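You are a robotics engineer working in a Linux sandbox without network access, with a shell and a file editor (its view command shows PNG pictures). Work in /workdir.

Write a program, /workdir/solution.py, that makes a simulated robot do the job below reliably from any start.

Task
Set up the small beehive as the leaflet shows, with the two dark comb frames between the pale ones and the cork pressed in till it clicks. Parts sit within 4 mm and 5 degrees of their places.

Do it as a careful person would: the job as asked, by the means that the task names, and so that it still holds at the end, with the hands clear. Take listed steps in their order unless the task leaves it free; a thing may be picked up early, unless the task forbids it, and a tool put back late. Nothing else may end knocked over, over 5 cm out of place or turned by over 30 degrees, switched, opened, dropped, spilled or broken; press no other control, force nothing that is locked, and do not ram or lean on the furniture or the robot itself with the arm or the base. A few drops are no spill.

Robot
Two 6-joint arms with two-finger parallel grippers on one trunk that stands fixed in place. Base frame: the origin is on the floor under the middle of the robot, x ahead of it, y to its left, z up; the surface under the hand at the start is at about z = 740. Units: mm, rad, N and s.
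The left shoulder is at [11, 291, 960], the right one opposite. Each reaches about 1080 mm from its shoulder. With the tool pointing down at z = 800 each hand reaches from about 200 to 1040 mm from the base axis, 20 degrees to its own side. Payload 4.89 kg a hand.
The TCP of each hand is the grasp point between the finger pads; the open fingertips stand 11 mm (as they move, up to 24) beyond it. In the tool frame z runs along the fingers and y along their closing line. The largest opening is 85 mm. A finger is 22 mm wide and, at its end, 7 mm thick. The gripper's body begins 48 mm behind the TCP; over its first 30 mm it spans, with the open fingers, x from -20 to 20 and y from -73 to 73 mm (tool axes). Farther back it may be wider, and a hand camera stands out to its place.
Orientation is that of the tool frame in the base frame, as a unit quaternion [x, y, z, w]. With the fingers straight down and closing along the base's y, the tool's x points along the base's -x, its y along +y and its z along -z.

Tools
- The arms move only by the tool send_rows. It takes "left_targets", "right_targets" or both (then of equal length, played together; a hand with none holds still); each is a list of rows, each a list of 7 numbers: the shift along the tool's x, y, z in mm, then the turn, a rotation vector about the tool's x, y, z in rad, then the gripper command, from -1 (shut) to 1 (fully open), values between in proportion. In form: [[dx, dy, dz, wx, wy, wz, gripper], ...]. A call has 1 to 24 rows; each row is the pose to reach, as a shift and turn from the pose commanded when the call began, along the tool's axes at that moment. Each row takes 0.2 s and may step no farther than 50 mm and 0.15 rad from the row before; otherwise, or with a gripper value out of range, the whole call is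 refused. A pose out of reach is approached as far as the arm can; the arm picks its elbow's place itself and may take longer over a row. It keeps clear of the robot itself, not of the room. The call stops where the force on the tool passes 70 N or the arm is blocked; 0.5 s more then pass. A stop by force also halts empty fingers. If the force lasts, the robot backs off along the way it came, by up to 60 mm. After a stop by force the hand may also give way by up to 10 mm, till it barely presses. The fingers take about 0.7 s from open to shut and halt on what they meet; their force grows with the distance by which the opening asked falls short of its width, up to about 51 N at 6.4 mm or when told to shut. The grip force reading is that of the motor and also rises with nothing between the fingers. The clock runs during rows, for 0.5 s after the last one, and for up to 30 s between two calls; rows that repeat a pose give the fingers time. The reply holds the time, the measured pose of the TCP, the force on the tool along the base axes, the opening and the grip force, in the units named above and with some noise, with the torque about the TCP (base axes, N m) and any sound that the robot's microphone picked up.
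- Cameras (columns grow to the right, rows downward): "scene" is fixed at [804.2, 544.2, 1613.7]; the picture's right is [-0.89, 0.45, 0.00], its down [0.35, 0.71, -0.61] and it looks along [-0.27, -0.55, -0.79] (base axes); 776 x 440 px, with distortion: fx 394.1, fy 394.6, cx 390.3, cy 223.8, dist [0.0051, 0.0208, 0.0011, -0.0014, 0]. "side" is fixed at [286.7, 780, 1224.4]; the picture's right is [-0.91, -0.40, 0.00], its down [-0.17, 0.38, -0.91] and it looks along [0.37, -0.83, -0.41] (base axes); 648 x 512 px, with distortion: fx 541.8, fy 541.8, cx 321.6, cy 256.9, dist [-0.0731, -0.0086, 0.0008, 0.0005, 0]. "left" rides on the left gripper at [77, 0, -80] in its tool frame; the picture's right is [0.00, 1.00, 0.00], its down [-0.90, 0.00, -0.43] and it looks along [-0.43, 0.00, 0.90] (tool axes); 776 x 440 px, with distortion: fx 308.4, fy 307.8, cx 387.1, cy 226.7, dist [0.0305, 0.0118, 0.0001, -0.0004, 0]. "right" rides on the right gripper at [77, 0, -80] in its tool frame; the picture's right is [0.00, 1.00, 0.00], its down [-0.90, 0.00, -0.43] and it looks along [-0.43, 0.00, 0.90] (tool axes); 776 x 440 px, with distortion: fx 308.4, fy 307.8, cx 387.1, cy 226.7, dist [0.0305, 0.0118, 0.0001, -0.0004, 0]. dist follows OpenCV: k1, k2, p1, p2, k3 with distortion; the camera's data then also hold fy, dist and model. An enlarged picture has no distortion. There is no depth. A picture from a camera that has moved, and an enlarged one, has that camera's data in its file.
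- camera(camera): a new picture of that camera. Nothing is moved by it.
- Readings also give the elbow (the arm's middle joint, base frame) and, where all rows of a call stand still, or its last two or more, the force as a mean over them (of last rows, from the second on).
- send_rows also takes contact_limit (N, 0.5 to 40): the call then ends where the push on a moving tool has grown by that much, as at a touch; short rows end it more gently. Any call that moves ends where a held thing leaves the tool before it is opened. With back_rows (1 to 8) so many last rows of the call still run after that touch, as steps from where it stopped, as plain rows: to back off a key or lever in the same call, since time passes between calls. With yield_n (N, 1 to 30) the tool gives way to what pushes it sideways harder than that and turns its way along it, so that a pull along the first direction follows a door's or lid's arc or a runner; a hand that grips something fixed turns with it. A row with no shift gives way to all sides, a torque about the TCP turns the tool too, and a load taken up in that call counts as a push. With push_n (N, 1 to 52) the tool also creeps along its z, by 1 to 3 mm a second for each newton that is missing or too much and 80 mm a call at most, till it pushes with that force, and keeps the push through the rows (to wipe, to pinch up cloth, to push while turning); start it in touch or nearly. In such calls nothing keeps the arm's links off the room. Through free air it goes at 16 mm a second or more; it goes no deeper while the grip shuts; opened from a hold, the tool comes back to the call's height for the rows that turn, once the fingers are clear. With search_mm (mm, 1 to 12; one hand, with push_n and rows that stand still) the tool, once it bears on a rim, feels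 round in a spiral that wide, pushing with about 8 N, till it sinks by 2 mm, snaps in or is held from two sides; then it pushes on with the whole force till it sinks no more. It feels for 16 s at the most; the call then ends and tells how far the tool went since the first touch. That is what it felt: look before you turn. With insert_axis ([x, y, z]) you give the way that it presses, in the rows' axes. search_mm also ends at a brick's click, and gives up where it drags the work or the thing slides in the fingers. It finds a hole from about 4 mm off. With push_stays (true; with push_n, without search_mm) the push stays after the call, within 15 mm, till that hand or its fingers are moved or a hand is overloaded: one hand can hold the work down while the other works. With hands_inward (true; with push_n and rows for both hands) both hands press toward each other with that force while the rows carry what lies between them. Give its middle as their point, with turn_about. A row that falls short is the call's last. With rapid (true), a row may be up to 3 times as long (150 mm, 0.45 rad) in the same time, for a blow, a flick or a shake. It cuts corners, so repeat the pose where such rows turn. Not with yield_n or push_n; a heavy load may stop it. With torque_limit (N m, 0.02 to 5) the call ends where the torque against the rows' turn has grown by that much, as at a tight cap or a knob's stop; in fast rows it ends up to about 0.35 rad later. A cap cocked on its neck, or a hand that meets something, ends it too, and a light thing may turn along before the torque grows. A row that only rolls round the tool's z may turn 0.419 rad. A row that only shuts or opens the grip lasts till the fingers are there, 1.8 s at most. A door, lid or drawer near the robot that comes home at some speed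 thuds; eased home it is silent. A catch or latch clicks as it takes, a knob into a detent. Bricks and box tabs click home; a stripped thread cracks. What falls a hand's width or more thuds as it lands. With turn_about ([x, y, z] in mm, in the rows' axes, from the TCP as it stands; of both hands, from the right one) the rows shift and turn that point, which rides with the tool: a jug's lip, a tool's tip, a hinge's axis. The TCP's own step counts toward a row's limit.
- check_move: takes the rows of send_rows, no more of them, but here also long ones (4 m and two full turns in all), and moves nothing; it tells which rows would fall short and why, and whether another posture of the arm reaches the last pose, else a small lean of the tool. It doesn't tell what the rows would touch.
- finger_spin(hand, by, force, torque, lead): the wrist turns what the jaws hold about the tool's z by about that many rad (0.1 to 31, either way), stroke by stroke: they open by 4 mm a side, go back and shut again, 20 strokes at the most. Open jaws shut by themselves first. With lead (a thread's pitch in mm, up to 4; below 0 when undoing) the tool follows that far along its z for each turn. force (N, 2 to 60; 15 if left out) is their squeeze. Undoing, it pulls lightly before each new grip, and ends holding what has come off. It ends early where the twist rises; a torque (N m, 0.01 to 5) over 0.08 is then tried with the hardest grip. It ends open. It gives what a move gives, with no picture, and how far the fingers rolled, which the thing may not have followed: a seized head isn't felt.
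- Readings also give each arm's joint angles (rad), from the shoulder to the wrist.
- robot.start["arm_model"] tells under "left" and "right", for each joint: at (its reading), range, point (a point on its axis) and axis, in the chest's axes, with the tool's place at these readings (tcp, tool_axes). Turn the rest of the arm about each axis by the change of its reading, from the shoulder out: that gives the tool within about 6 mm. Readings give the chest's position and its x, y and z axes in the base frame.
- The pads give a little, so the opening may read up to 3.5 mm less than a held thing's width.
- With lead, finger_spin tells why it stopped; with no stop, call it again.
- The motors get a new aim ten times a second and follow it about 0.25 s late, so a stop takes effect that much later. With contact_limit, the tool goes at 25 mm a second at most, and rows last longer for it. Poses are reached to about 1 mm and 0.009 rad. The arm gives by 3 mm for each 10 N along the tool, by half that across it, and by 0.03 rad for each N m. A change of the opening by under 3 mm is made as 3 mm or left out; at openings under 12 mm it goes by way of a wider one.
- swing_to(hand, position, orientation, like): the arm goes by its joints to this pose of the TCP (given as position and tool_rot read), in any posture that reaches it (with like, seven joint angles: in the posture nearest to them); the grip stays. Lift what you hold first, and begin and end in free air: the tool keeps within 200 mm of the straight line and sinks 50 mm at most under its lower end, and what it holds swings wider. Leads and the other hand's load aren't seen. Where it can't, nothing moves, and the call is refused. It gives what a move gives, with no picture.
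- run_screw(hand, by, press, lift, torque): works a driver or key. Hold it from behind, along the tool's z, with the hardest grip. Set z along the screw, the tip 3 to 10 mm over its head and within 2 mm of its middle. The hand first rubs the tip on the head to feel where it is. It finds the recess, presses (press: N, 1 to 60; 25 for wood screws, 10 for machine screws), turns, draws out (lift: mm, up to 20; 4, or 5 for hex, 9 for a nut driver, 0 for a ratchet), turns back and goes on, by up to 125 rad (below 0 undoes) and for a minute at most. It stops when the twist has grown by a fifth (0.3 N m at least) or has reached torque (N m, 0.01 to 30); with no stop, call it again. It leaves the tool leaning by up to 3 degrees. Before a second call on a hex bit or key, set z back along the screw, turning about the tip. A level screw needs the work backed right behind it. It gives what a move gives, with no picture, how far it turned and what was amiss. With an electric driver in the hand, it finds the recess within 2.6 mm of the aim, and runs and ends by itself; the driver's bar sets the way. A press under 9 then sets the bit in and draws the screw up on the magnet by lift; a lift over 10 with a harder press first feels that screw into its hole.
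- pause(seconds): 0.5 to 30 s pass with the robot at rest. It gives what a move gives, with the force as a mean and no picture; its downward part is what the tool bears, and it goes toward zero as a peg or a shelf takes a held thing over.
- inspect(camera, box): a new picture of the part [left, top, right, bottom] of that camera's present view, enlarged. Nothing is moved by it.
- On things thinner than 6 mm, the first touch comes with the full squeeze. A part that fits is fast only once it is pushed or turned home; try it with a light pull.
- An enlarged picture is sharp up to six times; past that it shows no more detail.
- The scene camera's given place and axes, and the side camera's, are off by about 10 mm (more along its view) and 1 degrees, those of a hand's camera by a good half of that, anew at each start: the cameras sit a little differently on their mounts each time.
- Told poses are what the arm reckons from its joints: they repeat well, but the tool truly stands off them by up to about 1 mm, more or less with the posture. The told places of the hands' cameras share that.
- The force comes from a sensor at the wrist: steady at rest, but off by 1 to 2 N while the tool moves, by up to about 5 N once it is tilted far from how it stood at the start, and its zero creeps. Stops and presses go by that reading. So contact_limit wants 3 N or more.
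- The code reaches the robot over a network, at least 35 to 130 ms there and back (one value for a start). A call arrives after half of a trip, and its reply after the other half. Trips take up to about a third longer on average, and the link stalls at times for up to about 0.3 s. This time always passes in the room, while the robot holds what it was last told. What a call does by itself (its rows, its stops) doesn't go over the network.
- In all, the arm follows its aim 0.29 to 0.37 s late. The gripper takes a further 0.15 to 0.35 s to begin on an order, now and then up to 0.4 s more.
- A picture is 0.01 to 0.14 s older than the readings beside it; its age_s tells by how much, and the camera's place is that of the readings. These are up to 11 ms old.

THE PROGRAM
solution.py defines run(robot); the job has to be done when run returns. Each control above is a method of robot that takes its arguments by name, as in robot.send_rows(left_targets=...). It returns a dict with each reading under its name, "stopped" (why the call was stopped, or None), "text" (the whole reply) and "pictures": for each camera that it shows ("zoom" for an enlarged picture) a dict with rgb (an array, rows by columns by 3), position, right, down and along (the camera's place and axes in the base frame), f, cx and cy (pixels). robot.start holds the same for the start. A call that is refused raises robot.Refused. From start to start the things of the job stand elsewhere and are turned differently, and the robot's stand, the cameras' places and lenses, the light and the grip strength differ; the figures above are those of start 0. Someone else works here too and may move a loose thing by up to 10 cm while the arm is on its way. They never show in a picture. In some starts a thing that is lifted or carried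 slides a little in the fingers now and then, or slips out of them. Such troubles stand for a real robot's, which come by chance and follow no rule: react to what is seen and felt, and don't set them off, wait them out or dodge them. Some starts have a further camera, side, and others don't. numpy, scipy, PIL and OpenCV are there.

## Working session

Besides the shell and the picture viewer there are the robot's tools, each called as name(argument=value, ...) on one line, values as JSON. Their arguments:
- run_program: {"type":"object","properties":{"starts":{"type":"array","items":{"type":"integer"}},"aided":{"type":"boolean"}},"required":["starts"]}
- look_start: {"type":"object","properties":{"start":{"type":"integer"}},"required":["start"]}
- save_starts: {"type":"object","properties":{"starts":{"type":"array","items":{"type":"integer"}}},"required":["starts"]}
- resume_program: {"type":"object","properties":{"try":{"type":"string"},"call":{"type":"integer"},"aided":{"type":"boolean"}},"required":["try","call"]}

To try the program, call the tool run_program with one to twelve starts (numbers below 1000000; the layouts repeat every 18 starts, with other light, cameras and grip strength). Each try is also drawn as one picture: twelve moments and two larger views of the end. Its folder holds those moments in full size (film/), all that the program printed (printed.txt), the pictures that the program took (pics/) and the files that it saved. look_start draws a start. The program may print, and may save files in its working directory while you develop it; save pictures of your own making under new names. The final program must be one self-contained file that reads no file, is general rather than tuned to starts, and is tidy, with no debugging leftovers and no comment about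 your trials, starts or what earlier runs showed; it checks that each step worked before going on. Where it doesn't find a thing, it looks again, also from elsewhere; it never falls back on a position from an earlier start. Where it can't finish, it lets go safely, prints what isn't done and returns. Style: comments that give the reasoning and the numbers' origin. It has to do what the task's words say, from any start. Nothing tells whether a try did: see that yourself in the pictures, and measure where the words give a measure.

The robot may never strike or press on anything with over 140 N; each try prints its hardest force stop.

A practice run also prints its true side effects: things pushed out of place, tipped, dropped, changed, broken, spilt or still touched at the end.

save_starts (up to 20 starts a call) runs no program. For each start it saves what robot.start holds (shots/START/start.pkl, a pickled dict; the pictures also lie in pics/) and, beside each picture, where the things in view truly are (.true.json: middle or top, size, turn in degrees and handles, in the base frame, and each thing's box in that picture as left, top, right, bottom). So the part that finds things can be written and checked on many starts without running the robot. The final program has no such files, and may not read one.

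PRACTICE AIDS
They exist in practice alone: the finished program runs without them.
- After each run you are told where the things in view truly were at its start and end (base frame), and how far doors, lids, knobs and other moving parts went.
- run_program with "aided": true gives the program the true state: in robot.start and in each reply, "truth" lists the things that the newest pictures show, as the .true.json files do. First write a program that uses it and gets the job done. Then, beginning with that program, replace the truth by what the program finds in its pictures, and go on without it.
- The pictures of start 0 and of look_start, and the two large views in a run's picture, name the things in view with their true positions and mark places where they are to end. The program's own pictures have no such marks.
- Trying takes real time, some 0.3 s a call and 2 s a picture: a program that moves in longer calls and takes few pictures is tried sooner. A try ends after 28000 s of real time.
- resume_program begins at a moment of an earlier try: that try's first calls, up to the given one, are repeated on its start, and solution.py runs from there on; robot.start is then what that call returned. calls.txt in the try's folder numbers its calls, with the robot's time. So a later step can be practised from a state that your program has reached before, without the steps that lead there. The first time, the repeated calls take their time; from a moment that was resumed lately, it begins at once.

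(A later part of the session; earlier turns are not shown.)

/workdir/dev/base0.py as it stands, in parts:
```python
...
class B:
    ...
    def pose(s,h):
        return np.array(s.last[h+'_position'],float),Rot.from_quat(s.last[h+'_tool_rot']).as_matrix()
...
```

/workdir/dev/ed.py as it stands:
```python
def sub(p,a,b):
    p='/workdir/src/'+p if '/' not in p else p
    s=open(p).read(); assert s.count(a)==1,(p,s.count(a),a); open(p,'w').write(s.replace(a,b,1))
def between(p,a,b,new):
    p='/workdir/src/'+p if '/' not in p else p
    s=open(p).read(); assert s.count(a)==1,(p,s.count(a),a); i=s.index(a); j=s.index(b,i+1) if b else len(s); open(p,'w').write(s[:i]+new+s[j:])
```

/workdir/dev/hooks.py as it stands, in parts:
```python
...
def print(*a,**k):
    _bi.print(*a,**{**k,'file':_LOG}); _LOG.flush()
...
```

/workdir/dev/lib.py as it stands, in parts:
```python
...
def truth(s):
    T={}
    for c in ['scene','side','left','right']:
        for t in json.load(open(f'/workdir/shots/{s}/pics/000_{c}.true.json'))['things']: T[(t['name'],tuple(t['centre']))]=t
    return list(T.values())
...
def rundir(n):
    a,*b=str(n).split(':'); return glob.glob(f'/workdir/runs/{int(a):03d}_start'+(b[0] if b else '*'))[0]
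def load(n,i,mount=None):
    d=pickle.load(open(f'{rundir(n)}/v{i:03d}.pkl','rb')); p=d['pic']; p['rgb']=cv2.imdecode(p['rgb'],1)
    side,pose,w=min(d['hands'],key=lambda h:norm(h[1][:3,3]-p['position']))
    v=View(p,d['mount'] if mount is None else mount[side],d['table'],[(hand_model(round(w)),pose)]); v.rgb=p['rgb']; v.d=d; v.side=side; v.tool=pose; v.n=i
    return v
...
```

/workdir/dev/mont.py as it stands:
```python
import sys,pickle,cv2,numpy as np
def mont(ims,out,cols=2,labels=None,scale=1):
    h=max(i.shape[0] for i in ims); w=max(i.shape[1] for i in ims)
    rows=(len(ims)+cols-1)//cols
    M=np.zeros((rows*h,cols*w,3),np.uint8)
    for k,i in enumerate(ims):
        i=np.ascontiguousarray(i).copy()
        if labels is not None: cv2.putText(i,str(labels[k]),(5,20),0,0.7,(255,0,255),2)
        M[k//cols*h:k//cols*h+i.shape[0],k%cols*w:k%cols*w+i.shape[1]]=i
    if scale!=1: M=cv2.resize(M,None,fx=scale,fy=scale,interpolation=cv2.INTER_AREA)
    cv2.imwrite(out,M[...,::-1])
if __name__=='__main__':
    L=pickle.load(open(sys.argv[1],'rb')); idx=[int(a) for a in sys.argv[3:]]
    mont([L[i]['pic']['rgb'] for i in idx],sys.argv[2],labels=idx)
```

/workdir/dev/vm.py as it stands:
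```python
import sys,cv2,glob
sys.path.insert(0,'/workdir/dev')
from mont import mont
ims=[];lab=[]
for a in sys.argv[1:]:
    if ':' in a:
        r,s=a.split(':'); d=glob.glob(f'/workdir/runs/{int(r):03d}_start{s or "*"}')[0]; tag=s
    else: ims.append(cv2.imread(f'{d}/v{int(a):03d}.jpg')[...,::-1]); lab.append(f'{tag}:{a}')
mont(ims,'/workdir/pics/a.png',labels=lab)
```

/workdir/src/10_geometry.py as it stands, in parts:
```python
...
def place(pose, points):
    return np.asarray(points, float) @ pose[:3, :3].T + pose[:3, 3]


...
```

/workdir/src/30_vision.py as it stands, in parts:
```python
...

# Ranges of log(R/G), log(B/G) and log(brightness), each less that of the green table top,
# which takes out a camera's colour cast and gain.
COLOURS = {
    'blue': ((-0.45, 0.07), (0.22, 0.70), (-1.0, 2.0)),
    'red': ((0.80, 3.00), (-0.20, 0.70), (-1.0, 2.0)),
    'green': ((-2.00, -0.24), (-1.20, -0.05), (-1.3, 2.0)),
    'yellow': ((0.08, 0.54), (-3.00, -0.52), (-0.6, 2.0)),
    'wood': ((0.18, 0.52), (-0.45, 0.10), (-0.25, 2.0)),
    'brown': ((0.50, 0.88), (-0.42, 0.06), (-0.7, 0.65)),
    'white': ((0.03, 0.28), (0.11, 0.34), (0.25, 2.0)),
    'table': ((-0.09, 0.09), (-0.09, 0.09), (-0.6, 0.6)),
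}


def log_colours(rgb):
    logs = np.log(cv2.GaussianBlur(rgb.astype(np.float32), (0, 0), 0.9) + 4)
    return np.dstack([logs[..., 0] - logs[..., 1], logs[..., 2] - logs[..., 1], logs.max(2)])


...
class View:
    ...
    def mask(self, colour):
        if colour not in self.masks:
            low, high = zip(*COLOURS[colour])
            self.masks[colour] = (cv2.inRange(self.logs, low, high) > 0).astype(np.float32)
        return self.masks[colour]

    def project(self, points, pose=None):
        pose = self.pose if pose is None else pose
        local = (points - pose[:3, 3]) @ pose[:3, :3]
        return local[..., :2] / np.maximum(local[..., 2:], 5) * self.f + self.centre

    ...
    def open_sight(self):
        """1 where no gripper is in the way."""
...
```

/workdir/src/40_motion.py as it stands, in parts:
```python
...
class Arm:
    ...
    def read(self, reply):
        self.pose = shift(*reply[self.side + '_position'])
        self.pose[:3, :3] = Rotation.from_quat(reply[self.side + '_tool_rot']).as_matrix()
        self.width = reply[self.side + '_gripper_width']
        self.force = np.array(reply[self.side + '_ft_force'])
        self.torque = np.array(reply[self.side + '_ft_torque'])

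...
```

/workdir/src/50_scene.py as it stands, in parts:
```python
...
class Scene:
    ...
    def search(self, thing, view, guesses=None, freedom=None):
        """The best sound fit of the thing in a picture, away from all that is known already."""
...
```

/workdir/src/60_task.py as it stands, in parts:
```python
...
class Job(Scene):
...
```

View /workdir/pics/a.png

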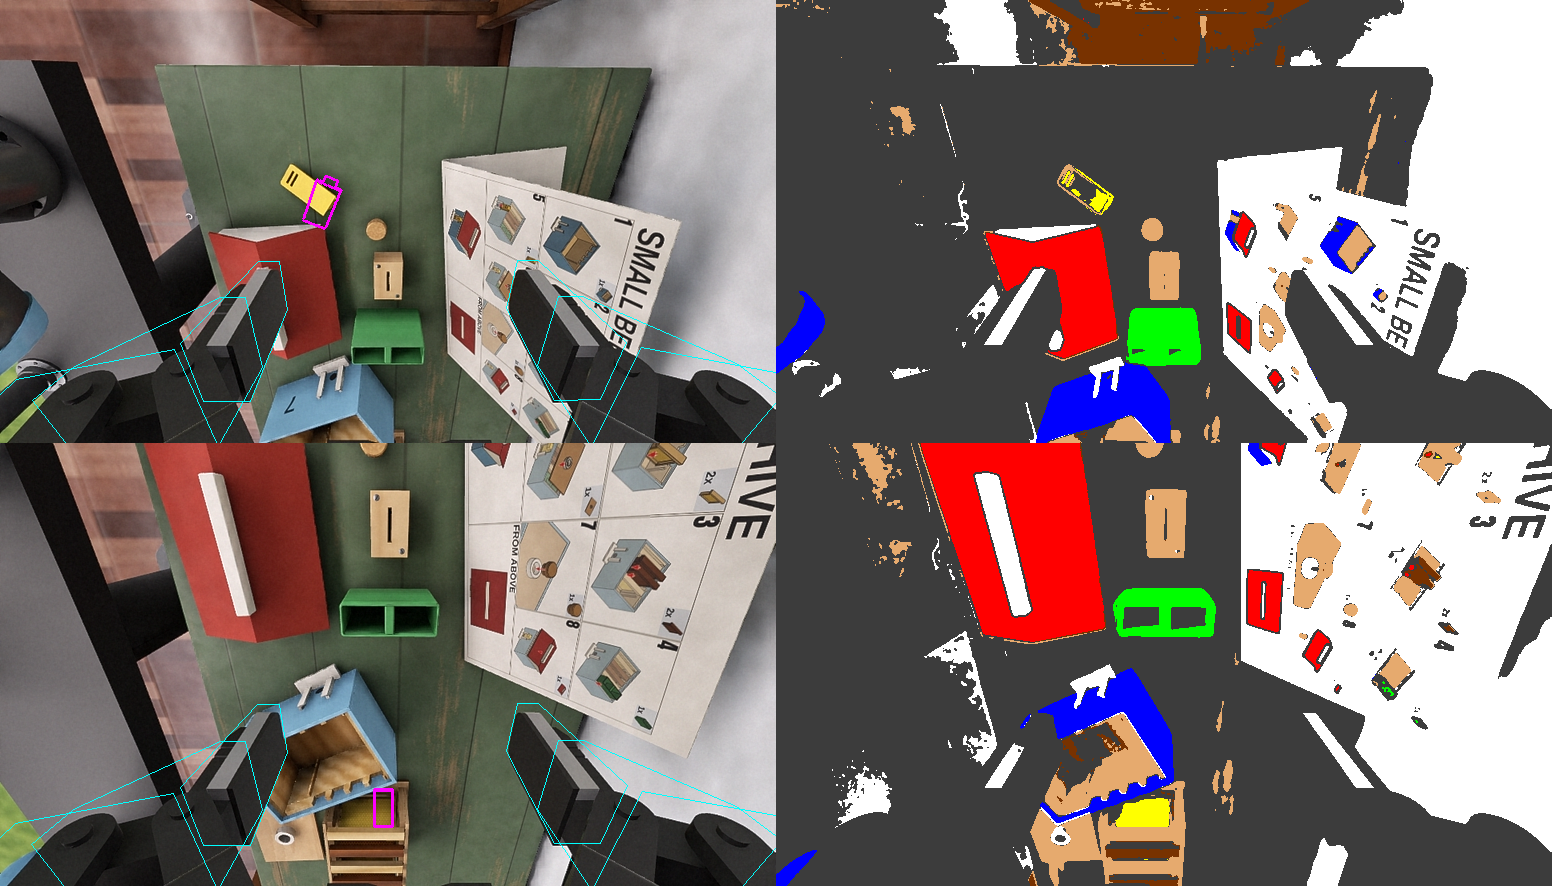

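```bash
cd /workdir && cat > dev/t2.py <<'E'
exec(open('/workdir/dev/lib.py').read())
for s in (0,1,2,3,4,5,6,7,9,10,11,12):
    S=pickle.load(open(glob.glob(rundir(f'8:{s}')+'/state*')[0],'rb'))
    M={k:a['mount'] for k,a in zip(('left','right'),S['arms'])}
    T={t['name']:t for t in truth(s)}
    out=[]
    for i in range(10):
        try: v=load(f'8:{s}',i,M)
        except Exception: continue
        for name,pt in (('entrance gate',(0,0,12)),('crown board',(40,30,-4)),):
            if name not in T: continue
            g=S['things']['gate' if 'gate' in name else 'crown board']['pose']
            P=place(g,[0,0,45] if 'gate' in name else [60,30,8]) if g is not None else np.array(T[name]['centre'])+pt
            u=v.project(P).round().astype(int)
            if (u>5).all() and (u<v.size-6).all() and v.open_sight()[u[1],u[0]]:
                out.append(f'{name[0]}{i}{v.logs[u[1],u[0]]}{v.rgb[u[1],u[0]]}')
    print(s,*[o for o in out if o[0]=='e'][:4]); print('  ',*[o for o in out if o[0]=='c'][:3])
E
python3 dev/t2.py
```

```text
0 e0[ 0.27 -1.12  0.69][197 181  43] e1[ 0.29 -1.15  0.79][226 200  47] e2[ 0.28 -1.02  0.71][204 183  48] e4[ 0.29 -1.15  0.75][214 191  45]
   c1[0.27 0.04 0.68][199 176 140] c2[0.27 0.05 0.69][201 183 153] c3[0.28 0.02 0.66][197 177 142]
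1 e0[ 0.29 -1.05  0.76][204 177  45] e4[ 0.3  -0.98  0.77][205 178  49] e6[ 0.29 -0.99  0.79][230 204  55] e8[ 0.3  -1.07  0.76][222 193  49]
   c1[0.04 0.29 0.64][153 174 186] c2[0.29 0.03 0.72][196 171 138] c3[ 0.32 -0.04  0.73][198 167 125]
2 e1[ 0.35 -0.82  0.6 ][179 149  50] e2[ 0.35 -0.79  0.64][184 154  52] e3[ 0.33 -0.66  0.56][173 145  52] e4[ 0.35 -0.92  0.66][191 158  47]
   c0[ 0.4  -0.28 -0.43][62 49 27] c1[ 0.33 -0.05  0.7 ][200 169 128] c2[ 0.32 -0.03  0.73][207 176 136]
3 e0[ 0.3  -1.05  0.67][197 185  49] e1[ 0.29 -0.99  0.66][195 185  52] e2[ 0.29 -0.9   0.67][198 189  58] e4[ 0.3  -1.15  0.64][192 181  44]
   c0[ 0.47 -0.38 -0.59][54 42 23] c1[-0.07  0.35  0.11][ 69  98 117] c2[ 0.32 -0.    0.53][172 158 126]
4 e0[ 0.3  -1.01  0.74][245 209  55] e4[ 0.29 -1.    0.72][238 204  54] e6[ 0.28 -0.99  0.66][222 193  54] e7[ 0.3  -1.02  0.64][217 184  48]
   c0[-0.11  0.4   0.18][ 92 122 143] c1[ 0.31 -0.04  0.68][229 193 141] c3[ 0.32 -0.06  0.67][226 189 136]
5 e0[ 0.34 -0.91  0.65][216 182  59] e1[ 0.34 -0.98  0.6 ][204 170  50] e2[ 0.35 -0.89  0.52][188 156  51] e3[ 0.33 -0.99  0.52][189 160  47]
   c1[0.24 0.05 0.4 ][175 159 134] c2[ 0.35 -0.08  0.46][177 146 109] c3[ 0.34 -0.07  0.46][176 147 112]
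6 e0[ 0.29 -0.87  0.78][225 195  63] e1[ 0.3  -0.91  0.85][243 209  65] e2[ 0.3  -0.93  0.85][243 209  63] e3[ 0.31 -1.17  0.82][235 200  46]
   c0[ 0.43 -0.25 -0.4 ][65 47 27] c1[0.24 0.04 0.58][194 173 138] c2[ 0.32 -0.02  0.75][219 183 139]
7 e0[ 0.26 -0.54  0.8 ][236 212  96] e6[ 0.24 -0.48  0.8 ][223 204  99]
   c1[ 0.31 -0.02  0.61][193 164 126] c2[0.28 0.04 0.6 ][191 167 137] c4[0.29 0.02 0.66][203 176 142]
9 e0[ 0.23 -0.49  0.89][248 219 104] e3[ 0.24 -0.42  0.83][232 205 103] e4[ 0.22 -0.24  0.87][243 220 136] e6[ 0.23 -0.26  0.96][232 211 125]
   c2[ 0.33 -0.05  0.6 ][183 146 108] c4[ 0.32 -0.    0.58][177 143 110] c5[ 0.34 -0.03  0.58][156 127  95]
10 e0[ 0.28 -0.87  0.86][228 191  59] e4[ 0.28 -0.95  0.89][234 196  55] e6[ 0.26 -0.59  0.82][216 191  78] e7[ 0.26 -0.55  0.84][224 197  87]
   c0[ 0.31 -0.03  0.71][193 156 114] c1[ 0.32 -0.01  0.66][183 147 109] c5[ 0.32 -0.02  0.66][189 155 117]
11 e0[-0.71 -0.47 -0.91][12 35 14] e1[ 0.4  -1.28  0.52][165 127  24] e2[ 0.39 -1.03  0.5 ][160 126  32] e4[ 0.38 -1.08  0.61][181 142  35]
   c1[ 0.32 -0.01  0.6 ][179 150 114] c2[ 0.34 -0.04  0.57][174 143 106] c3[ 0.36 -0.07  0.59][178 143 102]
12 e0[ 0.27 -1.1   0.77][240 212  54] e1[ 0.27 -0.99  0.82][252 221  64] e2[ 0.26 -0.6   0.79][245 218  94] e4[ 0.27 -1.03  0.73][229 202  55]
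   c1[0.27 0.04 0.64][211 183 150] c2[ 0.3  -0.    0.64][208 177 141] c3[ 0.32 -0.05  0.7 ][222 185 141]
```

```bash
cd /workdir && cat > /tmp/e.py <<'E'
exec(open('dev/ed.py').read())
between('30_vision.py',"# Ranges of log(R/G)","def log_colours",'''# Ranges of log(R/G), log(B/G) and log(brightness), each less that of the green table top,
# which takes out a camera's colour cast and gain. The second yellow is the gate in a glare.
COLOURS = {
    'blue': [((-0.45, 0.07), (0.22, 0.70), (-1.0, 2.0))],
    'red': [((0.80, 3.00), (-0.20, 0.70), (-1.0, 2.0))],
    'green': [((-2.00, -0.24), (-1.20, -0.05), (-1.3, 2.0))],
    'yellow': [((0.08, 0.54), (-3.00, -0.50), (-0.6, 2.0)),
               ((0.08, 0.32), (-0.50, -0.16), (0.5, 2.0))],
    'wood': [((0.18, 0.52), (-0.45, 0.10), (-0.25, 2.0))],
    'brown': [((0.50, 0.88), (-0.42, 0.06), (-0.7, 0.65))],
    'white': [((0.03, 0.28), (0.11, 0.34), (0.25, 2.0))],
    'table': [((-0.09, 0.09), (-0.09, 0.09), (-0.6, 0.6))],
}


''')
sub('30_vision.py','''            low, high = zip(*COLOURS[colour])
            self.masks[colour] = (cv2.inRange(self.logs, low, high) > 0).astype(np.float32)
''','''            inside = [cv2.inRange(self.logs, *zip(*ranges)) for ranges in COLOURS[colour]]
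            self.masks[colour] = np.any(inside, axis=0).astype(np.float32)
''')
E
python3 /tmp/e.py
cat > dev/t3.py <<'E'
exec(open('/workdir/dev/lib.py').read())
for s in (0,1,2,3,4,5,6,7,9,10,11,12):
    S=pickle.load(open(glob.glob(rundir(f'8:{s}')+'/state*')[0],'rb'))
    M={k:a['mount'] for k,a in zip(('left','right'),S['arms'])}
    T={t['name']:t for t in truth(s)}
    J=Job(FakeRobot); J.box.pose=S['things']['hive box']['pose']
    out=[]; t0=time.time()
    for i in range(10):
        try: v=load(f'8:{s}',i,M)
        except Exception: continue
        f=J.search(J.leaflet,v)
        if f: out.append(f'v{i} q{f.quality:.2f} c{f.cover:.2f} e{norm(place(f.pose,[0,95,132])[:2]-T["leaflet"]["centre"][:2]):.0f}')
    print(s,round(time.time()-t0),' | '.join(out))
E
python3 dev/t3.py; grep -h "mount\|END" runs/008_*/printed.txt | cut -c1-150
```

```text
0 2 
   mount [ 1.98 -2.54  3.02] [ 0.14 -0.32  0.09] box (575.0,-115.6,740.0 h-110.3 t0.0,0.0)
   mount [ 1.21 -0.42  4.56] [ 0.08 -0.47  0.24] box (575.5,-115.3,740.0 h-110.7 t0.0,0.0)
END calls 21 pics 10 sim 42.3 real 95 cpu 15
   mount [-5.07  2.28  9.27] [-0.08 -0.18 -0.16] box (541.4,-64.7,740.0 h110.4 t0.0,-0.1)
   mount [ 5.46 -1.26  9.87] [-0.75 -0.08 -0.68] box (541.4,-64.4,740.0 h110.7 t-0.0,-0.1)
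END calls 21 pics 10 sim 43.0 real 91 cpu 12
   mount [ 1.61 -4.9   0.44] [-0.05  0.24  0.24] box (534.6,56.0,740.0 h109.8 t0.0,-0.1)
   mount [0.14 4.41 4.93] [ 0.38  0.29 -0.17] box (534.3,56.0,740.0 h109.8 t0.0,-0.1)
END calls 21 pics 10 sim 44.8 real 98 cpu 10
   mount [ 2.87  1.24 -3.07] [-0.59  0.06  0.19] box (481.9,-103.0,740.0 h-21.9 t0.0,-0.0)
   mount [  4.59   0.26 -13.41] [-0.07 -0.15  0.22] box (481.5,-102.8,740.0 h-22.2 t-0.0,-0.1)
END calls 22 pics 10 sim 43.2 real 96 cpu 12
   mount [-2.94 -6.64 -3.78] [-0.25 -0.5  -0.14] box (506.9,-55.9,740.0 h-104.7 t0.0,-0.0)
   mount [ -2.66 -11.56   9.34] [-0.07  0.19  0.16] box (507.3,-55.6,740.0 h-104.6 t0.0,-0.1)
END calls 21 pics 10 sim 43.1 real 91 cpu 10
   mount [ 3.78  3.13 -8.66] [0.3  0.26 0.03] box (660.9,7.3,740.0 h2.0 t0.0,-0.0)
   mount [-2.   -4.7   6.35] [ 0.14 -0.19  0.29] box (661.6,7.3,740.0 h2.1 t0.0,-0.0)
END calls 22 pics 10 sim 43.8 real 98 cpu 11
   mount [4.66 3.65 4.82] [-0.15  0.19  0.01] box (494.1,-15.0,740.0 h-96.2 t0.0,-0.1)
   mount [ 8.21 -0.63  9.39] [-0.24  0.27 -0.14] box (493.7,-15.3,740.0 h-96.1 t0.0,-0.0)
END calls 21 pics 10 sim 42.9 real 94 cpu 11
   mount [-1.71 -2.63 -0.16] [-0.41 -0.09  0.19] box (612.1,48.6,740.0 h27.9 t-0.0,0.1)
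   mount [-2.82 -6.59 -5.36] [-0.33 -0.41  0.11] box (612.8,47.9,740.0 h28.3 t-0.1,-0.1)
END calls 22 pics 10 sim 45.5 real 101 cpu 12
   mount [ -2.83  -4.15 -13.57] [-0.08 -0.11 -0.51] box (485.5,-79.0,740.0 h-129.4 t0.0,0.0)
   mount [  0.17  -0.49 -11.94] [-0.63 -0.11  0.64] box (486.2,-78.8,740.0 h-129.4 t-0.0,-0.1)
END calls 22 pics 10 sim 45.5 real 92 cpu 10
   mount [ -3.46  -2.45 -10.71] [ 0.08 -0.12  0.19] box (560.9,-51.9,740.0 h179.7 t-0.0,-0.0)
   mount [ 0.48 -0.93  8.35] [-0.09  0.13 -0.16] box (560.7,-51.8,740.0 h-179.8 t0.0,-0.0)
END calls 22 pics 10 sim 46.0 real 99 cpu 11
   mount [-1.9  -0.02 13.74] [-0.42  0.3  -0.27] box (711.5,-59.0,740.0 h10.0 t-0.1,0.0)
   mount [6.28 1.7  1.47] [-0.57  0.1  -0.12] box (711.1,-57.0,740.0 h10.0 t-0.0,0.0)
END calls 22 pics 10 sim 44.7 real 89 cpu 11
   mount [-5.18  7.01 -2.25] [-0.72  0.46 -0.06] box (480.3,-137.7,740.0 h-153.6 t-0.1,-0.0)
   mount [ 5.39 -2.35  2.39] [ 0.17 -0.01 -0.03] box (480.4,-138.4,740.0 h-153.8 t-0.1,-0.0)
END calls 22 pics 10 sim 45.7 real 100 cpu 13Traceback (most recent call last):
  File "/workdir/dev/t3.py", line 12, in <module>
    if f: out.append(f'v{i} q{f.quality:.2f} c{f.cover:.2f} e{norm(place(f.pose,[0,95,132])[:2]-T["leaflet"]["centre"][:2]):.0f}')
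                                                                                                ~^^^^^^^^^^^
KeyError: 'leaflet'
```

```bash
cd /workdir && cat > dev/t3.py <<'E'
exec(open('/workdir/dev/lib.py').read())
for s in (0,1,2,3,4,5,6,7,9,10,11,12):
    S=pickle.load(open(glob.glob(rundir(f'8:{s}')+'/state*')[0],'rb'))
    M={k:a['mount'] for k,a in zip(('left','right'),S['arms'])}
    J=Job(FakeRobot)
    for t in (J.box,J.roof,J.feeder): t.pose=S['things'][t.name]['pose']
    out=[]; t0=time.time()
    for i in range(10):
        try: v=load(f'8:{s}',i,M)
        except Exception: continue
        f=J.search(J.leaflet,v)
        if f: out.append(f'v{i} q{f.quality:.2f} c{f.cover:.2f} {f.pose[:2,3].round()}')
    print(s,round(time.time()-t0),' | '.join(out))
E
python3 dev/t3.py
```

```text
0 2 v9 q0.97 c0.45 [819. 165.]
1 2 v0 q0.91 c0.91 [817. 207.] | v4 q1.00 c0.54 [821. 209.] | v6 q0.91 c0.91 [817. 214.] | v8 q1.00 c0.63 [817. 213.]
2 2 v0 q0.91 c0.91 [926. 316.] | v3 q0.89 c0.60 [925. 317.] | v4 q0.97 c0.57 [925. 320.] | v7 q0.94 c0.51 [927. 320.]
3 2 v0 q0.85 c0.82 [776. 263.] | v6 q0.92 c0.92 [776. 263.] | v8 q0.95 c0.57 [777. 262.] | v9 q0.91 c0.61 [775. 259.]
4 2 v0 q0.91 c0.77 [924. 271.] | v2 q0.79 c0.64 [934. 217.] | v3 q0.95 c0.95 [924. 266.] | v4 q0.92 c0.92 [925. 267.] | v7 q0.98 c0.98 [924. 277.] | v8 q0.92 c0.91 [927. 267.] | v9 q0.76 c0.59 [949. 145.]
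5 1 v1 q0.80 c0.67 [837. 143.] | v4 q0.97 c0.97 [826. 202.]
6 1 v0 q0.96 c0.80 [810. 309.] | v3 q0.94 c0.72 [810. 310.] | v6 q0.89 c0.75 [801. 370.] | v8 q0.92 c0.71 [807. 312.]
7 1 v0 q0.97 c0.97 [771. 317.] | v3 q1.00 c0.86 [768. 329.] | v4 q1.00 c0.75 [767. 333.] | v6 q0.97 c0.95 [768. 335.] | v7 q1.00 c0.69 [771. 310.] | v8 q1.00 c0.82 [769. 332.]
9 2 v0 q0.91 c0.91 [707. 207.] | v3 q1.00 c0.49 [708. 211.] | v4 q0.97 c0.58 [707. 213.] | v6 q0.94 c0.94 [708. 211.]
10 2 v0 q0.92 c0.92 [742. 314.] | v6 q0.95 c0.94 [743. 321.] | v9 q1.00 c0.60 [744. 316.]
11 1 v0 q0.86 c0.86 [741. 169.] | v1 q0.87 c0.62 [741. 167.] | v3 q0.97 c0.59 [743. 171.] | v8 q1.00 c0.52 [745. 176.]
12 1 v0 q0.79 c0.58 [824. 226.] | v4 q0.96 c0.75 [830. 215.] | v8 q0.97 c0.58 [828. 219.] | v9 q0.96 c0.80 [832. 216.]
```

```bash
cd /workdir && python3 dev/vm.py 8:0 0 1 3 4 && python3 - <<'E'
import cv2
im=cv2.imread('/workdir/pics/a.png'); cv2.imwrite('/workdir/pics/a.png',cv2.resize(im,None,fx=.75,fy=.75,interpolation=cv2.INTER_AREA))
E
```

```text
(no output)
```

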